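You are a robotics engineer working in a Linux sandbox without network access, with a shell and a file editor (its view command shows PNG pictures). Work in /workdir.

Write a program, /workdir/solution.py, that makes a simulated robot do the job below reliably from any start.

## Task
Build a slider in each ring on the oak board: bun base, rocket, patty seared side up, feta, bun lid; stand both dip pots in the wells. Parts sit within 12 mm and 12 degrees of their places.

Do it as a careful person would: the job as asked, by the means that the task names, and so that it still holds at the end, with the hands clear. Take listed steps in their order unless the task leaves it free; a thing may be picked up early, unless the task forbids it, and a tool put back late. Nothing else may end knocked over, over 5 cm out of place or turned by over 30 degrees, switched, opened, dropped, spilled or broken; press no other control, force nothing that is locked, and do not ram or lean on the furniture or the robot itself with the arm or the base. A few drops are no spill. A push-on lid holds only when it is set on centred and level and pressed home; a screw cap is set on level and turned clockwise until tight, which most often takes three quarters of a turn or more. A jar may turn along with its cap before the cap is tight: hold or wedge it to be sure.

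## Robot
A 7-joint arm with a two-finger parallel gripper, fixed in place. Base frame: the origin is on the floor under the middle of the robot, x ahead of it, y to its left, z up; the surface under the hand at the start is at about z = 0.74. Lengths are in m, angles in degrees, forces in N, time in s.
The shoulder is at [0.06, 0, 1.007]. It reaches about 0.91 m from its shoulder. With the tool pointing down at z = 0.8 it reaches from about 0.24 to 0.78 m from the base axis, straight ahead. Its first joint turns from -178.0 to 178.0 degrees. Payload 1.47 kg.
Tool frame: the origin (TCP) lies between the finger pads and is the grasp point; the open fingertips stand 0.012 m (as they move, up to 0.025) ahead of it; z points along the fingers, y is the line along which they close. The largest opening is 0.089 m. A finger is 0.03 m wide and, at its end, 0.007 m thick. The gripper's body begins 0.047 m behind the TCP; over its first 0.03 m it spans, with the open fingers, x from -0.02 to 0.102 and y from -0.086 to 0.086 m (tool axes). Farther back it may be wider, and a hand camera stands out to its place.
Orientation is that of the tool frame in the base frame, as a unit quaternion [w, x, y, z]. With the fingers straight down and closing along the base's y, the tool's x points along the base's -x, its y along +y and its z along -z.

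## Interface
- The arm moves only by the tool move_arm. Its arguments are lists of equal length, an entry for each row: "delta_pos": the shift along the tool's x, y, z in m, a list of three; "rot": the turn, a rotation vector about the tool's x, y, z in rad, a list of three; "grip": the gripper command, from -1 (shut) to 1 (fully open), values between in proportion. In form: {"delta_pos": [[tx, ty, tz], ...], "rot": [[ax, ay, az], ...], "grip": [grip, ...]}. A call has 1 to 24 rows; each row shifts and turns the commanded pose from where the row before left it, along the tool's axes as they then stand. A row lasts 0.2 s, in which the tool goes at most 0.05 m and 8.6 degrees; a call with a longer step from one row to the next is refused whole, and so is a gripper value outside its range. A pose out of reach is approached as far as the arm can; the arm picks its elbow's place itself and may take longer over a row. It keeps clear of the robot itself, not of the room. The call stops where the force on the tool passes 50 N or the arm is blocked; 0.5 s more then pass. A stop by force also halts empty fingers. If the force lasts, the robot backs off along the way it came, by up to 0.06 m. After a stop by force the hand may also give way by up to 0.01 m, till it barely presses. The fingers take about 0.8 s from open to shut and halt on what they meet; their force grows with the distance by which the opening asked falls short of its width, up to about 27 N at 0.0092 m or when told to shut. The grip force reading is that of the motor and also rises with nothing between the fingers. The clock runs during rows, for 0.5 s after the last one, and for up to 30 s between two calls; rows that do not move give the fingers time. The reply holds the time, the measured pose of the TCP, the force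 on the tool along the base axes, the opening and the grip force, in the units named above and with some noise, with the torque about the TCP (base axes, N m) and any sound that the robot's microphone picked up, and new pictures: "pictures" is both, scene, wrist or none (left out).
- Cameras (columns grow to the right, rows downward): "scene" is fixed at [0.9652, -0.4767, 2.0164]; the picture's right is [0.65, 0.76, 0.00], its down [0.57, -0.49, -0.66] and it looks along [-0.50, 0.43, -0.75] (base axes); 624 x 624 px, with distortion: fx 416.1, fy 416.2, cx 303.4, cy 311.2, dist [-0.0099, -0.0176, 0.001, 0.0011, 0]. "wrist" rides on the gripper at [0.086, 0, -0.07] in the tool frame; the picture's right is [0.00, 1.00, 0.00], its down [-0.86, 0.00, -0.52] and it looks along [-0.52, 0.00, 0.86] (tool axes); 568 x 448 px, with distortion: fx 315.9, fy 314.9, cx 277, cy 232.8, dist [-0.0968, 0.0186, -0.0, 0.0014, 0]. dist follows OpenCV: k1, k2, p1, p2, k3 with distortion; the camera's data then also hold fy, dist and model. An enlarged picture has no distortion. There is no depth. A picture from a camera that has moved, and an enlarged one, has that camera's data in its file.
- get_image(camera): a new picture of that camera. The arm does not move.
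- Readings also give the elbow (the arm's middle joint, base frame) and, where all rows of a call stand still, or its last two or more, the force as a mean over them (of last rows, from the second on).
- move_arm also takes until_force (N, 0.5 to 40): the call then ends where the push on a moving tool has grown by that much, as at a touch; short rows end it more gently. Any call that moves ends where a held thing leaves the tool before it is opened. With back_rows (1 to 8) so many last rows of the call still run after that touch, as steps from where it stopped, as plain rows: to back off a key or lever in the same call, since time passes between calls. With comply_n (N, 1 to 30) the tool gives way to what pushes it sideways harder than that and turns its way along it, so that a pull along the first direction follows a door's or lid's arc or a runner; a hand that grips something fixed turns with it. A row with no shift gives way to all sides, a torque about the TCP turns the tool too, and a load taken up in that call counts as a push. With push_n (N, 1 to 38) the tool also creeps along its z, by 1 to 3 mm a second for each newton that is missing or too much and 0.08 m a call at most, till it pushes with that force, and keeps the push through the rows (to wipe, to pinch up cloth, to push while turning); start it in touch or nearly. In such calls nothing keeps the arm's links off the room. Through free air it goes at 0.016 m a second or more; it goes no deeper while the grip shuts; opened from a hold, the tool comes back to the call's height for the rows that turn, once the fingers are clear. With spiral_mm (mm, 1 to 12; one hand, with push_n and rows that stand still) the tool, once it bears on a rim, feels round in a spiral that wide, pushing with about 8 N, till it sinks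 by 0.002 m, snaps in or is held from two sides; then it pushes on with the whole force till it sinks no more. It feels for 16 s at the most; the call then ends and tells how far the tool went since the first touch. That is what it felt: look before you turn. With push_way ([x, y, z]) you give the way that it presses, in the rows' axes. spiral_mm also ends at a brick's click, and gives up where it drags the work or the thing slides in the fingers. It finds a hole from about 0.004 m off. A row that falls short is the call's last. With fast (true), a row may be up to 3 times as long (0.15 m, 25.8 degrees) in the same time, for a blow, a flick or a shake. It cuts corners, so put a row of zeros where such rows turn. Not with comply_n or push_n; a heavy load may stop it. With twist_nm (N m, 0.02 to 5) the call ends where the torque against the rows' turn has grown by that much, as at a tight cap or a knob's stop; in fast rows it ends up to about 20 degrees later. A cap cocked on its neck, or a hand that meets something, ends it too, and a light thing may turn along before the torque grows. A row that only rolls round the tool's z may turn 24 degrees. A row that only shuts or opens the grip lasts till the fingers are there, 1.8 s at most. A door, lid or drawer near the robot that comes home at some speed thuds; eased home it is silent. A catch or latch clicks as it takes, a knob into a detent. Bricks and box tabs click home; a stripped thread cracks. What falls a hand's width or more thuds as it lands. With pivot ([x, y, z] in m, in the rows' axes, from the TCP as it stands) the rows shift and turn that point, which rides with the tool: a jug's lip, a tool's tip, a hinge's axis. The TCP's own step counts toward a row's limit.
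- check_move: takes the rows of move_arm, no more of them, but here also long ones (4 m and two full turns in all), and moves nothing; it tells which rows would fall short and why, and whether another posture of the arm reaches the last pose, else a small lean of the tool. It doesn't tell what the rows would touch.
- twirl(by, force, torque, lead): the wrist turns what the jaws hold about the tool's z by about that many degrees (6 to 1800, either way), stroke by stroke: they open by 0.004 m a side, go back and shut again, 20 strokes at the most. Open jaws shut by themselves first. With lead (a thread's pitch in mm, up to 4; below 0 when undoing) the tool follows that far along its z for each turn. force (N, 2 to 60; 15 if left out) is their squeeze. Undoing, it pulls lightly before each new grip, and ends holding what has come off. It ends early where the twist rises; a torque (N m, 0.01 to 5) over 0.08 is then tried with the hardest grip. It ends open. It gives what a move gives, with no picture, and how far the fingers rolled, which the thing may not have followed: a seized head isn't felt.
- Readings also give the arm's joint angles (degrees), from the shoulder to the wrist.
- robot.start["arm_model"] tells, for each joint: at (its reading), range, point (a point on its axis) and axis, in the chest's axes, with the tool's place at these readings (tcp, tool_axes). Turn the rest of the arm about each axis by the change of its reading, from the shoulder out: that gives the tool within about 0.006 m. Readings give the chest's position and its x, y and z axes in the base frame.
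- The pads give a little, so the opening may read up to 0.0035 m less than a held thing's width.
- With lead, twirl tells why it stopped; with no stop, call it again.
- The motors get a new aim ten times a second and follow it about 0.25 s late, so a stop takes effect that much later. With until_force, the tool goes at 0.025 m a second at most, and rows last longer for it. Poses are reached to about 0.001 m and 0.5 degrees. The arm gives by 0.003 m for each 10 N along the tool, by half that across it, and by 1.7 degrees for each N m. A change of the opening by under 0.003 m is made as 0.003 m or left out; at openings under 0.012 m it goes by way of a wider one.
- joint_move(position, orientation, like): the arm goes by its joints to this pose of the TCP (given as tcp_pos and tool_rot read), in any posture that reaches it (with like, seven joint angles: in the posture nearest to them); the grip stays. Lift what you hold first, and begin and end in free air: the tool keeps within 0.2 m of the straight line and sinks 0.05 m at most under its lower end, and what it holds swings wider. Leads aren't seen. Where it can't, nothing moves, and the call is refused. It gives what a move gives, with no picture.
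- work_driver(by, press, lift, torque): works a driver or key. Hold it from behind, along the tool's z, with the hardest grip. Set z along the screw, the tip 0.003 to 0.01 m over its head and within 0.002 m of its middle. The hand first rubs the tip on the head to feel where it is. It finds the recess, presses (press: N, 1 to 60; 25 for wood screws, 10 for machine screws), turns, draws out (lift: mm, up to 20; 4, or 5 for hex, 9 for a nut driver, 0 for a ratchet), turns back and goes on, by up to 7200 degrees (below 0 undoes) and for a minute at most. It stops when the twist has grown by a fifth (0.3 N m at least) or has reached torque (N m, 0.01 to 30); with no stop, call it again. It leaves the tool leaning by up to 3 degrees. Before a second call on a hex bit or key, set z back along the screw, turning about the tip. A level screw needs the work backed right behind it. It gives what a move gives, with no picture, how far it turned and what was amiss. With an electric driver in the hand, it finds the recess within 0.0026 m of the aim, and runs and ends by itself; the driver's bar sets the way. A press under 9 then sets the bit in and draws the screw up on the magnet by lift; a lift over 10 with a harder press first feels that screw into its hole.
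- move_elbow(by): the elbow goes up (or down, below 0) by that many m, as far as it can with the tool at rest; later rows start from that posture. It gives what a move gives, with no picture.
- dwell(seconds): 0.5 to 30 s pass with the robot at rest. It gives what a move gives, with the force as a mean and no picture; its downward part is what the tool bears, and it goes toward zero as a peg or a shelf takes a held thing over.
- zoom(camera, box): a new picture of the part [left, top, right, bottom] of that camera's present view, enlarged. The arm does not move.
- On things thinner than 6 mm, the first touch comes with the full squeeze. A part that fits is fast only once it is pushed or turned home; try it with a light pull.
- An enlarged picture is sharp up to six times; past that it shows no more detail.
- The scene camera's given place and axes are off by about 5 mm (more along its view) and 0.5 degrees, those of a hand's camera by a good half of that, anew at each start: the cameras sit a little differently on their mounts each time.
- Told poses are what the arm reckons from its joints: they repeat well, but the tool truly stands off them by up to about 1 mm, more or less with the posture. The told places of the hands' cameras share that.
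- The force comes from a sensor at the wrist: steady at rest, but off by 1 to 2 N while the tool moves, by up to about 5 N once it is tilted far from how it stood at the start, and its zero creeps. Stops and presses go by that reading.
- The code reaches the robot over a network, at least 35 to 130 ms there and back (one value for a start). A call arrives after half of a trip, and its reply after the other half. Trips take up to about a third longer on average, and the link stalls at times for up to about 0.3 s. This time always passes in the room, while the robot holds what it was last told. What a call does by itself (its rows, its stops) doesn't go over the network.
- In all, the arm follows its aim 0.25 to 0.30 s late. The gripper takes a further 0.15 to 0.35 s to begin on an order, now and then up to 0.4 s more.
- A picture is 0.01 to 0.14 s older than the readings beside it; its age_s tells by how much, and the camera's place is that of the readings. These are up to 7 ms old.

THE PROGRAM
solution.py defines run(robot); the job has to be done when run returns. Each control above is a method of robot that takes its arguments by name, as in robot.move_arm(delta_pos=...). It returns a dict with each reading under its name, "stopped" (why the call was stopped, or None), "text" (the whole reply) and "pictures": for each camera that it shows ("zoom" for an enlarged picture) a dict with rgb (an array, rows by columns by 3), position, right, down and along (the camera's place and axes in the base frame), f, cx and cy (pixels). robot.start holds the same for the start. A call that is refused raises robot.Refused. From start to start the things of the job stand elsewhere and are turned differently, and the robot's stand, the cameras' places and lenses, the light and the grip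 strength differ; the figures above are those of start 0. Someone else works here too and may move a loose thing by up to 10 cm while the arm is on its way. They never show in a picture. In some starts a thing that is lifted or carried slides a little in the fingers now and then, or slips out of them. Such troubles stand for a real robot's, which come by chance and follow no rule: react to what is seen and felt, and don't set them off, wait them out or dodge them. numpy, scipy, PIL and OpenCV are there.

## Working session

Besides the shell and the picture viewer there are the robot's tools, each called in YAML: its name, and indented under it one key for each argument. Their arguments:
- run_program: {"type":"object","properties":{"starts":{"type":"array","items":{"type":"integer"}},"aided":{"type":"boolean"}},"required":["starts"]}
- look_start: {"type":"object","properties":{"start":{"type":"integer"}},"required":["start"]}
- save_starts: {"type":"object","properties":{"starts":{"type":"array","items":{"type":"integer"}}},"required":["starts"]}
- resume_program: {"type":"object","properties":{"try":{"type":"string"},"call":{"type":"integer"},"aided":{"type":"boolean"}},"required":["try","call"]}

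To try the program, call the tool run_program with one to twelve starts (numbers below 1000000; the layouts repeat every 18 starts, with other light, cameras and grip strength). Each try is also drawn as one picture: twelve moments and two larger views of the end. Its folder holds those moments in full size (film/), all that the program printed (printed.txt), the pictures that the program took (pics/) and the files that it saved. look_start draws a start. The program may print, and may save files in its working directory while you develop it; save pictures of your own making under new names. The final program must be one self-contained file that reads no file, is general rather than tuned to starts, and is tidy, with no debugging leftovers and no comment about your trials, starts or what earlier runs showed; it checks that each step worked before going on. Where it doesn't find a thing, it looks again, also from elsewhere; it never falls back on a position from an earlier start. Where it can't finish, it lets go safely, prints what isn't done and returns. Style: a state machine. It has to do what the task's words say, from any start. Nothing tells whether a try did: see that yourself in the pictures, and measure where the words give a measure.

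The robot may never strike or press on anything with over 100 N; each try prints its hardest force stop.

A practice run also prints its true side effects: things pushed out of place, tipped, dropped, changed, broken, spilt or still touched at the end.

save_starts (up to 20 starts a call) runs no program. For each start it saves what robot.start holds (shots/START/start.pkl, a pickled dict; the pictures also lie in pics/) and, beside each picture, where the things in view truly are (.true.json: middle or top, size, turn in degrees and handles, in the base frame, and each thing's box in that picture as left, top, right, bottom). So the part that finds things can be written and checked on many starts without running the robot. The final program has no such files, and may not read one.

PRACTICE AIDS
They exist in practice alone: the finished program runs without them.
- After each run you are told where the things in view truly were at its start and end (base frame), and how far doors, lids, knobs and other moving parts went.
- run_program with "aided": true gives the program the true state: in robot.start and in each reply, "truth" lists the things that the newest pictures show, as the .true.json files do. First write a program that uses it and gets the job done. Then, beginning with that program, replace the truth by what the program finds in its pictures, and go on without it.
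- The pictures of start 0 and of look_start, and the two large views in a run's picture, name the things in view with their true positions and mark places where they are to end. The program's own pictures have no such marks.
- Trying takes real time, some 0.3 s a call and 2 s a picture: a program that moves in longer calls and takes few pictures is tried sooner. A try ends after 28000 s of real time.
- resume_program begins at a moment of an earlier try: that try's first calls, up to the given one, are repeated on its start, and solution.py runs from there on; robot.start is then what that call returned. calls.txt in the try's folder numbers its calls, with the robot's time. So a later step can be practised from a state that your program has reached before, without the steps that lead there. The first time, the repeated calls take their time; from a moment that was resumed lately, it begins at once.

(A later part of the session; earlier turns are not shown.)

```bash
cd /workdir; ls; wc -l src/* dev/*; cat src/10_head.py src/20_geom.py src/30_view.py
```

```text
dev
pics
runs
shots
solution.py
src
start0
tmp
  116 src/10_head.py
   88 src/20_geom.py
  130 src/30_view.py
   26 src/35_colour.py
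  119 src/40_board.py
  105 src/50_parts.py
  133 src/55_table.py
  158 src/60_plan.py
   98 src/70_arm.py
  344 src/80_job.py
   47 dev/base.py
    5 dev/build.py
    6 dev/calls.py
   83 dev/collect.py
   14 dev/data.py
    6 dev/ed.py
    8 dev/ev.py
    3 dev/exp.py
   26 dev/grips.py
    6 dev/lib.py
   11 dev/mont.py
   25 dev/perc.py
   10 dev/pics.py
   61 dev/tail.py
   13 dev/view.py
 1641 total
"""Build three sliders in the rings of the oak board and stand both dip pots in its wells.

The hand camera does all the looking. It is calibrated on the board's rings, the table is mapped,
and a state machine then moves one part at a time: look, grip lightly, carry low, measure the part
in the hand, set it down, look again. Lengths are in m, angles in degrees, forces in N.
"""
import copy
from collections import Counter
from dataclasses import dataclass, field, replace
from enum import Enum, auto
from functools import lru_cache

import cv2
import numpy as np
from scipy.optimize import least_squares, linprog
from scipy.spatial.transform import Rotation, Slerp

UP = np.array([0.0, 0.0, 1.0])

# The robot.
SHOULDER = np.array([0.06, 0.0, 1.007])
WRIST_BACK, WRIST_SIDE = 0.247, 0.076       # wrist centre: behind the TCP, beside the tool's axis
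UPPER_ARM, FOREARM = 0.2977, 0.3512
UPPER_ARM_KINK, FOREARM_KINK = np.radians([10.16, 12.75])
FULL_OPENING = 0.089
PAD_HALF = 0.015
HAND_BOXES = (((-0.02, -0.086, -0.077), (0.075, 0.086, -0.044)),     # corners in the tool frame: the gripper's neck,
              ((0.05, -0.045, -0.11), (0.102, 0.045, -0.068)),       # the camera,
              ((-0.055, -0.075, -0.17), (0.056, 0.075, -0.079)),     # the gripper's body
              ((-0.07, -0.13, -0.32), (0.07, 0.13, -0.19)))          # and the wrist
MAX_RANGE = 0.885                           # from the first joint's axis
CAMERA_AT = np.array([0.086, 0.0, -0.07])   # tool frame
CAMERA_ALONG = np.array([-0.518, 0.0, 0.855])
DOWN_LEAN = 31                              # the lean at which the camera looks straight down

# The furniture. Rings and wells are given along and across the board, from its middle.
TABLE_Z = 0.74
MAT_THICK = 0.008
BOARD_THICK = 0.018
BOARD_SIZE = (0.30, 0.17)
RINGS, RING_RADIUS = np.array([[-0.095, 0.035], [0.0, 0.035], [0.095, 0.035]]), 0.0318
WELLS, WELL_RADIUS = np.array([[-0.0475, -0.047], [0.0475, -0.047]]), 0.0213
WELL_DEPTH = 0.009
FOREIGN_HEIGHT, CLOTH_HEIGHT = 0.12, 0.015  # taken for things that are no part of the job

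# The way of working.
GOOD_FIT = 0.45                             # of a part's outline, from 0 to 1
HOVER = 0.07                                # the hand looks at a part from this far above its grip
NUDGES = 0.002 * np.array([[0, 0], [1, 0], [-1, 0], [0, 1], [0, -1]])   # for a pot that meets its well's rim
STEEP = 30                                  # a part that tilts more is laid flat before it is used
TURN_FROM, TURN_TO = 70, -47                # the hand's leans that take an upturned part past its tipping point
NEARBY = 0.13                               # what lies this near a part bears on its grip
LOOK_OPENING = 0.014                        # nearly shut fingers hide the least
SWEEPS = (((56, 28, 0, -28, -56), (-50, 0, 50)),    # bearings of the far and the near overviews,
          ((70, 42, 14, -14, -42, -70), (-66, -22, 22, 66)))    # and others for a second look
MAP_BOX = (0.0, 1.10, -0.80, 0.80)          # x from, x to, y from, y to

WOOD, OAK, BLUE, YELLOW, CRUMB, CRUST, GREEN, SEARED, WHITE, GREY, CLOTH, PAINT, RAW, TOAST, OTHER = range(15)
GROUND = (WOOD, OAK, BLUE, YELLOW)

# Paleness, redness and brightness against the table's wood, then the spread of paleness and of
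# redness, and the spread of brightness downward (shadows) and upward.
PALETTE = {
    WOOD: (0.00, 0.00, 0.00, 0.075, 0.03, 0.45, 0.2),
    OAK: (0.00, 0.08, -0.25, 0.09, 0.03, 0.5, 0.2),
    BLUE: (0.92, -0.22, -0.27, 0.12, 0.06, 0.6, 0.2),
    YELLOW: (-0.52, -0.28, 0.20, 0.10, 0.04, 0.6, 0.2),
    CRUMB: (0.14, -0.13, 0.33, 0.06, 0.03, 0.5, 0.2),
    CRUST: (-0.30, -0.04, 0.00, 0.06, 0.035, 0.5, 0.2),
    GREEN: (-0.30, -0.56, -0.45, 0.15, 0.08, 0.8, 0.25),
    SEARED: (-0.11, 0.28, -1.00, 0.13, 0.08, 0.7, 0.2),
    WHITE: (0.33, -0.09, 0.40, 0.05, 0.035, 0.4, 0.3),
    GREY: (0.36, -0.09, -0.60, 0.08, 0.04, 0.9, 0.3),
    CLOTH: (-0.24, 0.17, -0.25, 0.07, 0.04, 0.25, 0.2),
    PAINT: (0.25, -0.60, -0.50, 0.10, 0.10, 0.6, 0.4),
    RAW: (0.12, 0.19, -0.20, 0.06, 0.035, 0.4, 0.2),
    TOAST: (-0.02, -0.085, 0.22, 0.07, 0.022, 0.3, 0.2),
}


@dataclass(frozen=True)
class Kind:
    name: str
    radius: float
    height: float
    foot_radius: float
    colours: tuple          # its own colour, then what glare or shade make of it
    outline: tuple          # heights and radii of the circles that bound what shows in that colour
    rough: float            # how far its edge strays from these circles
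    ask: float              # the opening that is asked for to grip it
    squeeze: tuple = (1.2, 6.0)     # least and most grip force: food keeps a dent from 7 N on
    tip_gap: float = 0.002          # from its underside up to the fingertips
    leeway: float = 0.006           # farther from its place than this, it is set again
    play: float = 0.009             # slid farther than this in the fingers, it is gripped again

    def flight(self):
        """How high it is carried: too low to tumble if it slips, but then it lies clear of the fingers."""
        return max(self.height - self.tip_gap + 0.001, 0.012)


BASE = Kind("bun base", 0.027, 0.016, 0.024, (CRUMB, WHITE), ((0.011, 0.0268), (0.014, 0.0268)), 0.003, 0.045)
ROCKET = Kind("rocket", 0.025, 0.010, 0.025, (GREEN, PAINT), ((0.001, 0.0225), (0.006, 0.0225)), 0.004, 0.0455,
              tip_gap=0.0015, leeway=0.007)
PATTY = Kind("patty", 0.026, 0.018, 0.024, (SEARED, RAW), ((0.013, 0.023), (0.016, 0.023)), 0.003, 0.044)
FETA = Kind("feta", 0.022, 0.011, 0.021, (WHITE,), ((0.006, 0.0217), (0.010, 0.0217)), 0.001, 0.0421, tip_gap=0.0015)
LID = Kind("bun lid", 0.027, 0.022, 0.024, (CRUST,), ((0.007, 0.026), (0.013, 0.026), (0.019, 0.021)), 0.003, 0.045)
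POT = Kind("dip pot", 0.025, 0.036, 0.0185, (WHITE, CRUMB), ((0.030, 0.022),), 0.001, 0.045,
           squeeze=(5.0, 16.0), tip_gap=0.018, leeway=0.004, play=0.005)
POT_MOUTH = (0.036, 0.0236)                 # height and radius
UPTURNED = {                                # how a part shows when it lies upside down
    BASE: replace(BASE, name="upturned bun base", colours=(TOAST, CRUMB), outline=((0.006, 0.0265), (0.013, 0.025))),
    PATTY: replace(PATTY, name="upturned patty", colours=(RAW, SEARED), outline=((0.008, 0.025), (0.016, 0.024))),
    LID: replace(LID, name="upturned bun lid", colours=(CRUMB, WHITE), outline=((0.017, 0.026), (0.020, 0.026)),
                 foot_radius=0.015, tip_gap=0.004),
}
LAYERS = (BASE, ROCKET, PATTY, FETA, LID)


# ---------------------------------------------------------------------------------------- geometry

def unit(v):
    return v / np.linalg.norm(v, axis=-1, keepdims=True)


def wrap(angle, period=360.0):
    return (angle + period / 2) % period - period / 2


def turn(axis, angle):
    return Rotation.from_euler(axis, angle, degrees=True).as_matrix()


def turn2(angle):
    return turn("z", angle)[:2, :2]


def heading(v):
    return float(np.degrees(np.arctan2(v[1], v[0])))


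def azimuth(p):
    return heading(np.asarray(p)[:2] - SHOULDER[:2])


def apart(p, q):
    """Horizontal distance."""
    return float(np.hypot(p[0] - q[0], p[1] - q[1]))


def circle(count):
    angles = np.arange(count) * 2 * np.pi / count
    return np.stack([np.cos(angles), np.sin(angles)], -1)


def at_height(xy, z):
    xy = np.asarray(xy, float)[..., :2]
    return np.concatenate([xy, np.broadcast_to(z, xy.shape[:-1])[..., None]], -1)


def tilt_of(normal):
    return float(np.degrees(np.arccos(np.clip(normal[2], -1, 1))))


def frame_on(normal):
    """The least rotation that takes the vertical to this normal."""
    axis = np.cross(UP, normal)
    if np.linalg.norm(axis) < 1e-9:
        return np.eye(3)
    return Rotation.from_rotvec(unit(axis) * np.radians(tilt_of(normal))).as_matrix()


def angle_between(first, second):
    """The angle of the turn from one set of axes to another."""
    return float(np.degrees(np.arccos(np.clip((np.trace(first.T @ second) - 1) / 2, -1, 1))))


def tool_rotation(yaw, lean=0.0):
    """Fingers down, the camera's side towards yaw, the fingers swung towards that side by lean."""
    return turn("z", yaw) @ turn("y", -lean) @ np.diag([1.0, -1.0, -1.0])


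def tip_ahead(opening):
    """How far the fingertips stand ahead of the TCP; they move on an arc."""
    return float(np.sqrt(0.055 ** 2 - (opening / 2 - 0.009) ** 2) - 0.0297)


def finger_boxes(opening):
    """Boxes (low corner, high corner) in the tool frame that enclose both fingers."""
    tip, boxes = tip_ahead(opening), []
    for start, end, half, thick in ((0.0, 0.018, 0.015, 0.007), (0.018, 0.040, 0.016, 0.015),
                                    (0.040, 0.075, 0.018, 0.030)):
        for inner, outer in ((opening / 2, opening / 2 + thick), (-opening / 2 - thick, -opening / 2)):
            boxes.append((np.array([-half, inner, tip - end]), np.array([half, outer, tip - start])))
    return boxes


def box_points(low, high, spacing):
    """Points on the faces of a box."""
    ticks = [np.linspace(a, b, max(2, int(np.ceil((b - a) / spacing)) + 1)) for a, b in zip(low, high)]
    points = np.stack(np.meshgrid(*ticks), -1).reshape(-1, 3)
    return points[(np.isclose(points, low) | np.isclose(points, high)).any(1)]


SPOKES = circle(48)


# ---------------------------------------------------------------------------------------- pictures

class Grid:
    """A square raster on a level plane; rows run along x, columns along y."""

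    def __init__(self, box, cell):
        self.cell = cell
        self.origin = np.array([box[0], box[2]])
        self.shape = (int(round((box[1] - box[0]) / cell)), int(round((box[3] - box[2]) / cell)))

    def points(self):
        return self.place(np.stack(np.indices(self.shape), -1))

    def place(self, index):
        return self.origin + np.asarray(index) * self.cell

    def read(self, raster, xy):
        index = np.rint((xy[..., :2] - self.origin) / self.cell).astype(int)
        return raster[index[..., 0].clip(0, self.shape[0] - 1), index[..., 1].clip(0, self.shape[1] - 1)]


def sample(image, pixels, outside=0):
    """Bilinear values of an image at a two-dimensional array of pixel places."""
    return cv2.remap(image, pixels.astype(np.float32), None, cv2.INTER_LINEAR,
                     borderMode=cv2.BORDER_CONSTANT, borderValue=outside)


def disc(radius):
    size = 2 * int(round(radius)) + 1
    return cv2.getStructuringElement(cv2.MORPH_ELLIPSE, (size, size))


def opened(mask, radius):
    """The mask without its specks and thin lines."""
    return cv2.morphologyEx(mask.astype(np.uint8), cv2.MORPH_OPEN, disc(radius))


def peaks(score, floor, radius):
    """Indices of the local maxima above floor, the best first, at least radius apart."""
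    window = np.ones((int(radius) | 1,) * 2, np.uint8)
    found = np.argwhere((score >= cv2.dilate(score, window)) & (score > floor))
    kept = []
    for index in sorted(found, key=lambda i: -score[tuple(i)]):
        if all(np.linalg.norm(index - other) >= radius for other in kept):
            kept.append(index)
    return kept


class View:
    """A picture of the hand camera with the camera's pose; mount corrects the pose that was told."""

    def __init__(self, picture, tool, opening, mount):
        self.rgb = np.asarray(picture["rgb"])
        self.tool, self.opening = tool, opening
        self.told_place = np.asarray(picture["position"], float)
        self.told_axes = Rotation.from_matrix(
            np.stack([picture["right"], picture["down"], picture["along"]], 1)).as_matrix()
        self.matrix = np.array([[picture["f"], 0, picture["cx"]],
                                [0, picture.get("fy", picture["f"]), picture["cy"]], [0, 0, 1]], float)
        self.dist = np.asarray(picture.get("dist", np.zeros(5)), float)
        self.grey = np.log(self.rgb.astype(np.float32).mean(2) + 6)
        self.labels = None
        self.remount(mount)

    def aim(self, mount):
        self.place = self.told_place + self.told_axes @ mount[:3]
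        self.axes = self.told_axes @ Rotation.from_rotvec(mount[3:]).as_matrix()

    def remount(self, mount):
        """Take up a mount correction and mark the pixels that the fingers do not hide."""
        self.aim(mount)
        self.clear = np.pad(np.ones(np.subtract(self.grey.shape, 6), np.float32), 3)
        position, rotation = self.tool
        fingers = [position + box_points(low, high, 0.01) @ rotation.T for low, high in finger_boxes(self.opening)]
        self.clear = self.behind(fingers, 4 if mount.any() else 16).clear

    def shadow(self, points, margin):
        """The pixels that a convex body covers."""
        covered = np.zeros(self.grey.shape, np.uint8)
        pixels = self.project(points)
        pixels = pixels[np.abs(pixels).max(1) < 2000]
        if len(pixels) > 2:
            cv2.fillConvexPoly(covered, cv2.convexHull(np.rint(pixels).astype(np.int32)), 1)
        return cv2.dilate(covered, disc(margin)) > 0

    def behind(self, bodies, margin=2):
        """This view with all that these bodies hide marked as unseen."""
        view = copy.copy(self)
        for points in bodies:
            view.clear = view.clear * ~self.shadow(points, margin)
        return view

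    def apart_from(self, parts):
        """This view with the colours that these parts account for wiped out."""
        view = copy.copy(self)
        for part in parts:
            own = self.shadow(part.body(0.005), 1) & np.isin(self.labels, part.kind.colours)
            view.labels = np.where(own, OTHER, view.labels).astype(np.uint8)
        return view

    def mask(self, colours):
        return np.isin(np.arange(OTHER + 1), colours).astype(np.float32)[self.labels]

    def project(self, points):
        local = (points - self.place) @ self.axes
        depth = np.maximum(local[..., 2], 1e-3)
        x, y = local[..., 0] / depth, local[..., 1] / depth
        k1, k2, p1, p2, k3 = self.dist
        r2 = x * x + y * y
        gain = 1 + r2 * (k1 + r2 * (k2 + r2 * k3))
        bent = np.stack([x * gain + 2 * p1 * x * y + p2 * (r2 + 2 * x * x),
                         y * gain + p1 * (r2 + 2 * y * y) + 2 * p2 * x * y], -1)
        pixels = bent * np.diag(self.matrix)[:2] + self.matrix[:2, 2]
        return np.where((r2 < 4)[..., None], pixels, -1e4)

    def sights(self, pixels):
        """Directions through pixels in the camera's own axes."""
        flat = cv2.undistortPointsIter(np.asarray(pixels, float).reshape(-1, 1, 2), self.matrix, self.dist,
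                                       None, None, (cv2.TERM_CRITERIA_COUNT, 15, 0))
        return at_height(flat.reshape(-1, 2), 1.0)

    def on_plane(self, sights, z):
        rays = sights @ self.axes.T
        return (self.place + rays * ((z - self.place[2]) / rays[:, 2])[:, None])[:, :2]

    def sees(self, points):
        """The share of these points that lie in the open part of the picture."""
        return float(sample(self.clear, self.project(points).reshape(1, -1, 2)).mean())
```

```bash
cd /workdir; cat src/35_colour.py src/40_board.py src/50_parts.py
```

```text
def shades(rgb):
    """Paleness, redness and brightness on a log scale, where light and exposure only shift them."""
    level = np.log(cv2.GaussianBlur(rgb.astype(np.float32), (0, 0), 0.8) + 6)
    red, blue = level[..., 0] - level[..., 1], level[..., 2] - level[..., 1]
    return np.stack([0.93 * blue - 0.37 * red, 0.93 * red + 0.37 * blue, level[..., 1]], -1)


def wood_shade(views):
    """The table's shade, which fills most of an overview and stands for the light's colour."""
    seen = np.concatenate([shades(view.rgb)[view.clear > 0.5] for view in views])
    return np.median(seen[(np.abs(seen[:, 0] + 0.55) < 0.35) & (seen[:, 1] > -0.1) & (seen[:, 2] > 4)], 0)


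def label_colours(view, wood):
    """Give each pixel of the view the likeliest colour of the palette."""
    shade = shades(view.rgb) - wood
    table = np.array(list(PALETTE.values()), np.float32)[:, :, None, None]
    cost = ((shade[..., 0] - table[:, 0]) / table[:, 3]) ** 2 + ((shade[..., 1] - table[:, 1]) / table[:, 4]) ** 2
    light = shade[..., 2] - table[:, 2]
    ground = [light[colour][(cost[colour] < 3) & (view.clear > 0.5)] for colour in GROUND]
    light -= np.percentile(np.concatenate(ground + [[0.0]]), 55)
    cost += (light / np.where(light < 0, table[:, 5], table[:, 6])) ** 2
    labels = (cost + 2 * np.log(table[:, 3] * table[:, 4])).argmin(0)
    view.labels = np.where(cost.min(0) < 25, labels, OTHER).astype(np.uint8)


# ---------------------------------------------------------------------------------------- board and mats

@dataclass
class Slab:
    """A rectangular board or mat that lies on the table."""
    middle: np.ndarray
    yaw: float
    top: float
    size: tuple = BOARD_SIZE

    def place(self, local):
        return self.middle + np.asarray(local) @ turn2(self.yaw).T

    def covers(self, xy, margin=0.0):
        local = (xy[..., :2] - self.middle) @ turn2(self.yaw)
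        return (np.abs(local) <= np.array(self.size) / 2 + margin).all(-1)


def colour_share(views, points, colour, heights):
    """Of the views that show bare ground at these places, the share that shows this colour; else NaN."""
    hits, looks = np.zeros((2,) + points.shape[:2], np.float32)
    for view in views:
        pixels = [view.project(at_height(points, z)) for z in heights]
        hits += np.min([sample(view.mask([colour]) * view.clear, p) for p in pixels], 0)
        looks += np.min([sample(view.mask(GROUND) * view.clear, p) for p in pixels], 0)
    return np.where(looks > 0.5, hits / np.maximum(looks, 0.5), np.nan)


def largest_blob(mask):
    """Indices of the cells of the largest connected patch."""
    count, labels, stats, _ = cv2.connectedComponentsWithStats(mask.astype(np.uint8))
    return np.argwhere(labels == 1 + stats[1:, cv2.CC_STAT_AREA].argmax()) if count > 1 else np.zeros((0, 2), int)


def find_mat(views, colour, level):
    """The mat of this colour, or None."""
    grid, top = Grid(MAP_BOX, 0.002), level + MAT_THICK
    cells = largest_blob(opened(colour_share(views, grid.points(), colour, (level, top)) > 0.5, 3))
    if len(cells) * grid.cell ** 2 < 0.01:
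        return None
    middle, size, yaw = cv2.minAreaRect(cells.astype(np.float32))
    return Slab(grid.place(middle), yaw, top, tuple((np.array(size) + 1) * grid.cell))


def find_board(views, top):
    """The best oak rectangle of the board's size, turned so that the rings lie right, or None."""
    grid, best = Grid(MAP_BOX, 0.004), (0.0, None)
    votes = np.nan_to_num(colour_share(views, grid.points(), OAK, (top,)) - 0.5).astype(np.float32)
    offsets = (np.stack(np.indices((101, 101)), -1) - 50) * grid.cell
    for yaw in range(0, 180, 2):
        slab = Slab(np.zeros(2), yaw, top)
        kernel = 2.0 * slab.covers(offsets) - slab.covers(offsets, 0.02)
        _, score, _, index = cv2.minMaxLoc(cv2.filter2D(votes, -1, kernel / np.abs(kernel).sum()))
        if score > best[0]:
            best = (score, Slab(grid.place(index[::-1]), yaw, top))
    if best[0] < 0.2:
        return None
    return max((best[1], replace(best[1], yaw=best[1].yaw - 180)), key=lambda board: sum(
        len(ring_line(view, centre, top, 0.010)[1]) for view in views for centre in board.place(RINGS)))


def radial_profiles(view, centre, z, radii):
    """Brightness along the spokes of a level circle, and which spokes are in view."""
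    pixels = view.project(at_height(centre + SPOKES[:, None] * radii[None, :, None], z))
    return cv2.GaussianBlur(sample(view.grey, pixels), (7, 1), 1.5), sample(view.clear, pixels).min(1) > 0.99


def ring_line(view, centre, z, reach):
    """The spokes on which a ring's dark line shows within reach of its place, and how far out of place."""
    step, side = 0.00025, 10
    offsets = np.arange(-reach - side * step, reach + (side + 0.5) * step, step)
    profile, seen = radial_profiles(view, centre, z, RING_RADIUS + offsets)
    inner, middle, outer = profile[:, :-2 * side], profile[:, side:-side], profile[:, 2 * side:]
    best = (inner + outer - 2 * middle).argmax(1)
    depth = (np.minimum(inner, outer) - middle)[np.arange(len(best)), best]
    good = seen & (depth > 0.04) & (best > 0) & (best < middle.shape[1] - 1)
    return SPOKES[good], offsets[best[good] + side]


def well_rim(view, centre, z, reach):
    """The spokes on which a well's rim shows within reach of its place, and how far out of place."""
    offsets = np.arange(-reach, reach + 1e-6, 0.00025)
    profile, seen = radial_profiles(view, centre, z, WELL_RADIUS + offsets)
    rise = np.gradient(profile, axis=1)
    best = rise.argmax(1)
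    good = seen & (rise.max(1) > 0.01) & (best > 0) & (best < len(offsets) - 1)
    return SPOKES[good], offsets[best[good]]


def calibrate(views, board, mount, mount_doubt, top_doubt):
    """Fit the camera's mount and the board's pose to the rings. Returns both, or None for a poor fit."""
    x = np.concatenate([mount, board.middle, [board.yaw, board.top]])
    expected = x.copy()
    spread = np.array([mount_doubt] * 3 + [2 * mount_doubt] * 3 + [1e3] * 3 + [top_doubt])

    def errors(x, lines):
        centres = Slab(x[6:8], x[8], x[9]).place(RINGS)
        for view in views:
            view.aim(x[:6])
        misfit = [np.linalg.norm(view.on_plane(sights, x[9]) - centres[ring], axis=1) - RING_RADIUS
                  for view, ring, sights in lines]
        return np.concatenate(misfit + [0.001 * (x - expected) / spread])

    for reach in (0.012, 0.004, 0.002):
        lines = []
        for view in views:
            for ring, centre in enumerate(board.place(RINGS)):
                spokes, offsets = ring_line(view, centre, board.top, reach)
                if len(offsets) >= 8:
                    points = at_height(centre + spokes * (RING_RADIUS + offsets)[:, None], board.top)
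                    lines.append((view, ring, view.sights(view.project(points))))
        if sum(len(line[2]) for line in lines) < 100:
            return None
        x = least_squares(errors, x, loss="soft_l1", f_scale=reach / 4, x_scale=[1] * 8 + [500, 1], args=(lines,)).x
        misfit = np.median(np.abs(errors(x, lines)))
        board = Slab(x[6:8], x[8], x[9])
    return (x[:6], board) if misfit < 0.001 else None


# ---------------------------------------------------------------------------------------- the parts

@dataclass(eq=False)
class Part:
    kind: Kind
    foot: np.ndarray        # the middle of its underside
    axes: np.ndarray = field(default_factory=lambda: np.eye(3))

    def point(self, local):
        return self.foot + np.asarray(local) @ self.axes.T

    def tilt(self):
        return tilt_of(self.axes[:, 2])

    def body(self, margin=0.0):
        """Points round its lower and its upper edge."""
        ring = circle(16) * (self.kind.radius + margin)
        return self.point(np.vstack([at_height(ring, 0.0), at_height(ring, self.kind.height)]))

    def tops(self, xy, margin):
        """The height of its upper face over these places, and zero beside it."""
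        middle, normal = self.point(self.kind.height * UP), self.axes[:, 2]
        over = np.linalg.norm(xy - (middle + self.foot)[:2] / 2, axis=-1) < self.kind.radius + margin
        return np.where(over, middle[2] - (xy - middle[:2]) @ normal[:2] / normal[2], 0.0)


def edge_pixels(view, part, circles, offsets, sunk=False):
    """Pixels along the spokes, across the edge that the view has of these circles (heights and radii).

    That is the outermost one on each spoke, or the innermost for what is seen through an opening."""
    eye = (view.place - part.foot) @ part.axes
    heights, radii = np.array(circles).T
    extent = (radii - (SPOKES @ eye[:2])[:, None]) / (eye[2] - heights)
    edge = (-extent if sunk else extent).argmax(1)
    spokes = SPOKES[:, None] * (radii[edge, None] + offsets)[..., None]
    return view.project(part.point(at_height(spokes, heights[edge, None])))


def best_edges(score, clear, offsets):
    """The spokes with a best place in plain view, that place on each, and the number of spokes in view."""
    best, middle = score.argmax(1), len(offsets) // 2
    around = np.clip(best[:, None] + np.arange(-3, 5), 0, len(offsets) - 1)
    good = (best > 1) & (best < len(offsets) - 3) & (np.take_along_axis(clear, around, 1).min(1) > 0.99)
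    seen = good | (clear[:, middle - 4:middle + 5].min(1) > 0.99)
    return SPOKES[good], (offsets[best[good]] + offsets[best[good] + 1]) / 2, int(seen.sum())


def with_shade(colours):
    """The hand's shade greys what is pale."""
    return colours + (GREY,) if WHITE in colours else colours


def colour_edge(view, part, reach, colours=None):
    """Where the part's colour ends, as offsets from its expected edge."""
    offsets = np.linspace(-reach, reach, 49)
    pixels = edge_pixels(view, part, part.kind.outline, offsets)
    clear, inside = sample(view.clear, pixels), sample(view.mask(colours or part.kind.colours), pixels)
    return best_edges(np.cumsum((2 * inside - 1) * clear, 1), clear, offsets)


def close_edge(view, part, reach):
    """The same for a close view. There a dip ends in a dark line, inside the glint on its pot's rim."""
    if part.kind is not POT:
        return colour_edge(view, part, reach, with_shade(part.kind.colours))
    offsets = np.arange(-reach, reach, 0.0003)
    pixels = edge_pixels(view, part, POT.outline + (POT_MOUTH,), offsets, sunk=True)
    clear, inside = sample(view.clear, pixels), sample(view.mask(with_shade(POT.colours)), pixels)
    rise = np.diff(cv2.GaussianBlur(sample(view.grey, pixels), (7, 1), 1.5), axis=1)
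    after_glint = cv2.dilate(rise.clip(0), np.ones((1, 12), np.uint8), anchor=(11, 0))
    dip_before = cv2.erode(inside, np.ones((1, 16), np.uint8), anchor=(15, 0))
    fall = (-rise - after_glint) * np.roll(dip_before, 6, 1)[:, :-1] * clear[:, 1:]
    return best_edges(fall * (fall > 0.012), clear, offsets)


def fit_shift(spokes, offsets, rough):
    """The shift of a circle that best explains its edge's offsets, and the misfit that is left."""
    terms, x = at_height(spokes, 1.0), np.zeros(3)
    for width in (8, 4, 2, 1, 1, 1):
        weights = 1 / (1 + ((offsets - terms @ x) / (width * rough)) ** 2) ** 2
        x = np.linalg.solve(terms.T * weights @ terms + np.diag([0.1, 0.1, 2.0]), terms.T * weights @ offsets)
    return x[:2], offsets - spokes @ x[:2]


def fit_part(views, part, trace, reach):
    """The part, shifted in its own plane to fit the views, and how well it fits, from 0 to 1."""
    pixel = np.mean([view.place[2] - part.foot[2] for view in views]) / views[0].matrix[0, 0]
    rough = np.hypot(part.kind.rough, pixel)
    for narrowed in (reach, 0.008):
        spokes, offsets, seen = zip(*(trace(view, part, narrowed) for view in views))
        shift, misfit = fit_shift(np.vstack(spokes), np.concatenate(offsets), rough)
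        part = replace(part, foot=part.point([*shift, 0.0]))
    return part, float(np.exp(-0.5 * (misfit / rough) ** 2).sum() / max(sum(seen), len(SPOKES) / 2))


def colour_spots(view, kind, level):
    """Places where the view shows a patch of the kind's colour and size with some bare ground round it."""
    grid = Grid(MAP_BOX, 0.004)
    pixels = view.project(at_height(grid.points(), level + MAT_THICK + kind.outline[-1][0]))
    colour, ground = (sample(view.mask(colours) * view.clear, pixels) for colours in (kind.colours[:1], GROUND))
    reach = np.hypot(*(np.indices((25, 25)) - 12)) * grid.cell / kind.radius
    inner, outer = (ring / ring.sum() for ring in (reach < 0.9, (reach > 1.25) & (reach < 1.7)))
    score = cv2.filter2D(colour, -1, inner - 1.5 * outer) * (cv2.filter2D(ground, -1, outer) > 0.35)
    return [grid.place(index) for index in peaks(score, 0.45, 7)]
```

```bash
cd /workdir; cat src/55_table.py src/60_plan.py
```

```text
# ---------------------------------------------------------------------------------------- the table

@dataclass(eq=False)
class Seat:
    """A ring or a well, what belongs there from the bottom up, and what is there."""
    name: str
    local: np.ndarray
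    wanted: tuple
    depth: float = 0.0
    parts: list = field(default_factory=list)

    def missing(self):
        return self.wanted[len(self.parts):]

    def pose(self, board, layer):
        z = board.top - self.depth + sum(kind.height for kind in self.wanted[:layer])
        return Part(self.wanted[layer], at_height(board.place(self.local), z))


class Table:
    """What stands where: the board, the mats, the parts and whatever else an overview shows."""

    def __init__(self, views, board, seats):
        self.board, self.seats = board, seats
        self.level = board.top - BOARD_THICK
        self.mats = {colour: mat for colour in (BLUE, YELLOW) if (mat := find_mat(views, colour, self.level))}
        self.loose = self.find_parts(views)
        self.grid = Grid(MAP_BOX, 0.004)
        self.surface, self.foreign = self.map_rest(views)

    def placed(self):
        return [part for seat in self.seats for part in seat.parts]

    def map_rest(self, views):
        """Rasters of the table's extent and of the tops of the foreign things on it."""
        points = self.grid.points()
        pixels = [view.project(at_height(points, self.level)) for view in views]
        ground, cloth = (np.max([sample(view.mask(colours) * view.clear, p) for view, p in zip(views, pixels)], 0) > 0.5
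                         for colours in (GROUND, (CLOTH,)))
        hull = cv2.convexHull(largest_blob(opened(ground, 3))[:, ::-1].astype(np.int32))
        surface = cv2.fillConvexPoly(np.zeros(self.grid.shape, np.uint8), hull, 1)
        known = ground | (self.heights(points, self.loose + self.placed(), 0.015) > self.heights(points, [], 0.015))
        other = cv2.erode(surface, disc(2)) * ~known
        tall, low = (cv2.dilate(opened(mask, 3), disc(3)) for mask in (other * ~cloth, other))
        return surface > 0, self.level + np.maximum(FOREIGN_HEIGHT * tall, CLOTH_HEIGHT * low)

    def heights(self, xy, parts, margin=0.0):
        """The height of the table, the slabs and these parts, all widened by margin, at these places."""
        xy = xy[..., :2]
        z = np.full(xy.shape[:-1], self.level)
        for slab in (*self.mats.values(), self.board):
            z = np.where(slab.covers(xy, margin), np.maximum(z, slab.top), z)
        for part in parts:
            z = np.maximum(z, part.tops(xy, margin))
        return z

    def rest(self, kind, xy, margin=0.0):
        """The pose in which a part comes to rest with its middle over this place."""
        offsets = np.vstack([circle(24) * r for r in np.linspace(0.001, kind.foot_radius, 16)])
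        z = self.heights(xy + offsets, self.placed(), margin)
        slope, level = np.zeros(2), z.max()
        if z.min() < level:
            *slope, level = linprog([0, 0, 1], -at_height(offsets, 1.0), -z, bounds=(None, None)).x
        return Part(kind, at_height(xy, level), frame_on(unit(np.append(np.negative(slope), 1.0))))

    def locate(self, views, kind, xy):
        """The loose part of this kind that the views show near this place, and how well it fits.

        Near an edge it may lie flat or tilted: of the poses that would be at rest, the best fit counts."""
        part, fit = fit_part(views, Part(kind, at_height(xy, self.heights(xy, self.placed()))), colour_edge, 0.016)
        if fit < 0.1:
            return part, fit
        guesses, options = [], []
        for margin in (0.0, -0.1 * kind.height, 0.15 * kind.height, 0.3 * kind.height):
            guess = self.rest(kind, part.foot[:2], margin)
            if all(abs(guess.tilt() - other.tilt()) > 3 for other in guesses):
                guesses.append(guess)
                fitted, fit = fit_part(views, guess, colour_edge, 0.016)
                steady = self.rest(kind, fitted.foot[:2])
                options.append((fit * (1.0 if abs(steady.tilt() - fitted.tilt()) < 6 else 0.85), fit, fitted))
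        _, fit, part = max(options, key=lambda option: option[0])
        return part, fit

    def find_parts(self, views, known=()):
        """The loose parts within the arm's range that the views show, besides the known ones."""
        views, found, parts = [view.apart_from(self.placed() + list(known)) for view in views], [], []
        for kind in LAYERS + (POT,):
            tried = []
            for xy in (xy for view in views for xy in colour_spots(view, kind, self.level)):
                if apart(xy, SHOULDER) < MAX_RANGE and all(apart(xy, other) > 0.015 for other in tried):
                    tried.append(xy)
                    found.append(self.locate(views, kind, xy))
        for part, fit in sorted(found, key=lambda entry: -entry[1]):
            if fit > GOOD_FIT and fit_part(views, part, colour_edge, 0.008)[1] > GOOD_FIT:
                parts.append(part)
                views = [view.apart_from([part]) for view in views]
        return parts

    def refresh(self, view, target):
        """Bring a part and its neighbours up to date from a close view, and drop those that are gone.

        False if anything there is not as the map has it."""
        count, in_view = len(self.loose), view.behind([part.body() for part in self.placed()])
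        for part in list(self.loose):
            if part is target or apart(part.foot, target.foot) < NEARBY and in_view.sees(part.body(0.004)) > 0.9:
                seen, fit = fit_part([view], part, close_edge, 0.016)
                if fit > GOOD_FIT and apart(seen.foot, part.foot) < 0.008:
                    part.foot = seen.foot
                else:
                    self.loose.remove(part)
        points = self.grid.points()
        for colour, mat in self.mats.items():
            share = colour_share([view], points, colour, (mat.top,))
            wrong = (share < 0.5) & mat.covers(points, -0.006) | (share > 0.5) & ~mat.covers(points, 0.012)
            if opened(wrong, 2).sum() * self.grid.cell ** 2 > 0.0008:
                return False
        strangers = [part for part in self.find_parts([view], self.loose) if apart(part.foot, target.foot) < NEARBY]
        return len(self.loose) == count and not strangers

    def free_spot(self, part):
        """A level, open place near the part to set it down for a while."""
        points = self.grid.points()
        others = [other for other in self.loose if other is not part]
        z = np.maximum(self.heights(points, others), self.foreign).astype(np.float32)
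        usable = self.surface & ~self.board.covers(points, 0.02) & (z < self.level + 1.5 * MAT_THICK)
        level = cv2.dilate(z, disc(9)) == cv2.erode(z, disc(9))
        room = cv2.distanceTransform(usable.astype(np.uint8), cv2.DIST_L2, 3) * self.grid.cell
        reach = np.linalg.norm(points - SHOULDER[:2], axis=-1)
        cost = (np.linalg.norm(points - part.foot[:2], axis=-1) + 3 * np.maximum(np.abs(reach - 0.52) - 0.14, 0)
                + 5 * np.maximum(0.06 - room, 0) + 10 * ~(level & usable))
        return self.rest(part.kind, points.reshape(-1, 2)[cost.argmin()])


# ---------------------------------------------------------------------------------------- planning
# A pose of the tool is a pair: the TCP's position and the tool's axes.

def raised(pose, by):
    return pose[0] + by * UP, pose[1]


def posture(pose):
    """The joint angles that reach a pose with the elbow up, and the span from shoulder to wrist."""
    position, rotation = pose
    along = rotation[:, 2]
    flange = position - WRIST_BACK * along - SHOULDER
    forearm = unit(at_height(flange, 0.0))
    for _ in range(4):
        side = unit(forearm - along * (forearm @ along))
        wrist = flange - WRIST_SIDE * side
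        span, out, swing = np.linalg.norm(wrist), np.hypot(*wrist[:2]), np.arctan2(wrist[1], wrist[0])
        corner = np.arccos(np.clip((UPPER_ARM ** 2 + span ** 2 - FOREARM ** 2) / (2 * UPPER_ARM * span), -1, 1))
        upper = np.arctan2(out, wrist[2]) - corner
        pitch = np.arctan2(out - UPPER_ARM * np.sin(upper), UPPER_ARM * np.cos(upper) - wrist[2]) - FOREARM_KINK
        forearm = np.array([np.sin(pitch) * np.cos(swing), np.sin(pitch) * np.sin(swing), -np.cos(pitch)])
    across, hinge = np.array([-np.sin(swing), np.cos(swing), 0.0]), np.cross(forearm, along)
    shoulder = upper - UPPER_ARM_KINK
    return np.degrees([swing, shoulder, 0.0, np.pi - pitch - shoulder,
                       np.arctan2(np.cross(across, hinge) @ forearm, across @ hinge), np.arccos(forearm @ along),
                       np.arctan2(-side @ rotation[:, 1], side @ rotation[:, 0])]), span


def strain(pose):
    """A cost that grows as the arm nears its full stretch, its joints' limits or a straight wrist."""
    (swing, _, _, elbow, roll, bend, spin), span = posture(pose)
    if span > 0.645 or elbow > 180 or bend < 12 or max(abs(roll), abs(spin)) > 160 or abs(swing) > 120:
        return np.inf
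    near = np.maximum([(span - 0.615) / 0.015, (32 - bend) / 8, (elbow - 165) / 8], 0)
    return float(near @ near + (spin / 90) ** 2 + (roll / 70) ** 2)


def look_pose(point, distance, yaw, lean):
    """A pose that centres the point in the picture, as near to this yaw and lean as is easy."""
    options = []
    for other_yaw in yaw + np.array([0, -20, 20, -40, 40]):
        for other_lean in range(0, 42, 5):
            rotation = tool_rotation(other_yaw, other_lean)
            pose = point - rotation @ (CAMERA_AT + distance * CAMERA_ALONG), rotation
            options.append((strain(pose) + abs(other_yaw - yaw) / 10 + abs(other_lean - lean) / 5, pose))
    return min(options, key=lambda option: option[0])[1]


@lru_cache
def hand_points(*openings):
    """Points on the hand in the tool frame, with the fingers at each of these openings."""
    fingers = [box_points(low, high, 0.008) for opening in openings for low, high in finger_boxes(opening)]
    return np.vstack(fingers + [box_points(low, high, 0.02) for low, high in HAND_BOXES])


def make_hold(kind, lean):
    """A part in the tool frame, gripped with the fingers leaning against it by this angle."""
    axes = tool_rotation(0, lean).T
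    behind = np.clip(0.25 * kind.height / np.tan(np.radians(max(lean, 1))), 0.005, PAD_HALF * np.cos(np.radians(lean)))
    lowest_corner = np.array([-PAD_HALF, 0.0, tip_ahead(kind.ask)])
    return Part(kind, lowest_corner - axes @ [-behind, 0.0, kind.tip_gap], axes)


def holding_pose(hold, part, yaw):
    """The pose of the tool at which a held part is where this one is."""
    rotation = part.axes @ turn("z", yaw) @ hold.axes.T
    return part.foot - rotation @ hold.foot, rotation


def hand_poses(table, hold, part, others, opening, most_lift):
    """Costs and poses of the hand round a part, for each yaw at which there is room for it."""
    others = [other for other in others if apart(other.foot, part.foot) < 0.2]
    points = hand_points(part.kind.ask, (part.kind.ask + opening) / 2, opening)
    for yaw in azimuth(part.foot) + np.arange(-150, 151, 10):
        pose = holding_pose(hold, part, yaw)
        cost = max(strain(pose), strain(raised(pose, HOVER)))
        if np.isfinite(cost):
            at = pose[0] + points @ pose[1].T
            lift, graze = (max(0.0, (table.heights(at, others, margin) + 0.001 - at[:, 2]).max())
                           for margin in (0.003, 0.010))
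            foreign = (table.grid.read(table.foreign, at) > at[:, 2]).mean()
            if lift <= most_lift:
                cost += 1500 * lift + 200 * min(graze, 0.012) + 60 * foreign + 4 * (foreign > 0)
                yield cost, raised(pose, lift)


def plan_release(table, hold, goal, others, near):
    """The cost and the pose of the best way to set a held part down at its goal, or None."""
    options = [(cost + 0.5 * angle_between(pose[1], near) / 90, pose) for cost, pose in
               hand_poses(table, hold, goal, others, release_opening(goal.kind), 0.002)]
    return min(options, key=lambda option: option[0], default=None)


def release_opening(kind):
    return 2 * kind.radius + 0.010


def plan_grip(table, part, goal, near=None):
    """The cost, pose and opening of the best grip that also allows to set the part down, or None."""
    kind, options = part.kind, []
    others = [other for other in table.loose + table.placed() if other is not part]
    slope = max((table.rest(kind, part.foot[:2], margin).axes[:, 2] for margin in (-0.005, 0.0, 0.005)), key=tilt_of)
    for lean in (0, 10, 20, 27, 34, 41, 48):
        if options and lean / 8 > min(option[0] for option in options):
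            break
        hold = make_hold(kind, lean)
        release = plan_release(table, hold, goal, others, tool_rotation(azimuth(goal.foot), lean))
        for room, penalty in ((0.012, 0.0), (0.006, 1.5)) if release else ():
            opening = 2 * (kind.radius + room)
            for cost, pose in hand_poses(table, hold, part, others, opening, 0.35 * kind.height):
                cost += penalty + lean / 8 + release[0] / 2 + 15 * abs(pose[1][:2, 1] @ slope[:2])
                options.append((cost + (angle_between(pose[1], near) / 15 if near is not None else 0), pose, opening))
    return min(options, key=lambda option: option[0], default=None)


def sweep(start, end, early=0.0, late=0.0):
    """Poses on a line that is pulled aside early and late; the wrist turns the way round that it can go."""
    s = np.linspace(0, 1, 41)[:, None]
    positions = (1 - s) * start[0] + s * end[0] + 3 * s * (1 - s) * ((1 - s) * early + s * late)
    ends = []
    for position, rotation in (start, end):
        yaw = heading((frame_on(-rotation[:, 2]).T @ rotation)[:, 0])
        ends.append([wrap(yaw - azimuth(position)), *Rotation.from_matrix(tool_rotation(yaw).T @ rotation).as_rotvec()])
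    return [(position, tool_rotation(azimuth(position) + yaw) @ Rotation.from_rotvec(tip).as_matrix())
            for position, (yaw, *tip) in zip(positions, (1 - s) * ends[0] + s * ends[1])]


def plan_route(table, start, end, others, opening, hold=None):
    """Poses from start to end that clear everything. A held part flies low, and round things if it can."""
    points, gap, options = hand_points(opening)[::3], 0.02, []
    if hold:
        points, gap = np.vstack([points, hold.body(), hold.foot]), 0.015
    floor = table.level + (0.045 if hold and hold.kind is not POT else 0.0)
    way = end[0] - start[0]
    aside, arrivals = np.cross(way, UP) / 2, at_height(circle(8), 0.0) * min(np.linalg.norm(way), 0.25)
    pulls = [(side * aside, side * aside) for side in (0, -1, 1)]
    if hold:
        pulls += [(side * aside, way / 3 + arrival) for side in (0, -1.5, 1.5) for arrival in arrivals]
    for early, late in pulls:
        poses = sweep(start, end, early, late)
        positions, rotations = (np.array(column) for column in zip(*poses))
        at = positions[:, None] + points @ rotations.transpose(0, 2, 1)
        tops = np.maximum(table.heights(at, others, 0.010), table.grid.read(table.foreign, at))
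        z = positions[:, 2] + (np.maximum(tops + gap, floor) - at[..., 2]).max(1)
        z = z if hold else np.maximum(z, positions[:, 2])
        z[[0, -1]] = np.maximum(z[[0, -1]], positions[[0, -1], 2])
        steps = np.linalg.norm(np.diff(positions[:, :2], axis=0, prepend=positions[:1, :2]), axis=1)
        along = np.cumsum(steps + 0.0005)
        z = (z - 0.8 * np.maximum(np.abs(along[:, None] - along) - 0.015, 0)).max(1)
        poses = list(zip(at_height(positions, z), rotations))
        cost = steps.sum() + 5 * steps @ (z - positions[:, 2]) + 0.03 * min(max(map(strain, poses[3:-1:3])), 300)
        if hold:
            over = table.heights(at[:, -1], others, hold.kind.radius) > table.heights(at[:, -1], [], hold.kind.radius)
            cost += steps @ (4 * over + 20 * ~table.grid.read(table.surface, at[:, -1]))
        options.append((cost, poses + [end]))
    return min(options, key=lambda option: option[0])[1]
```

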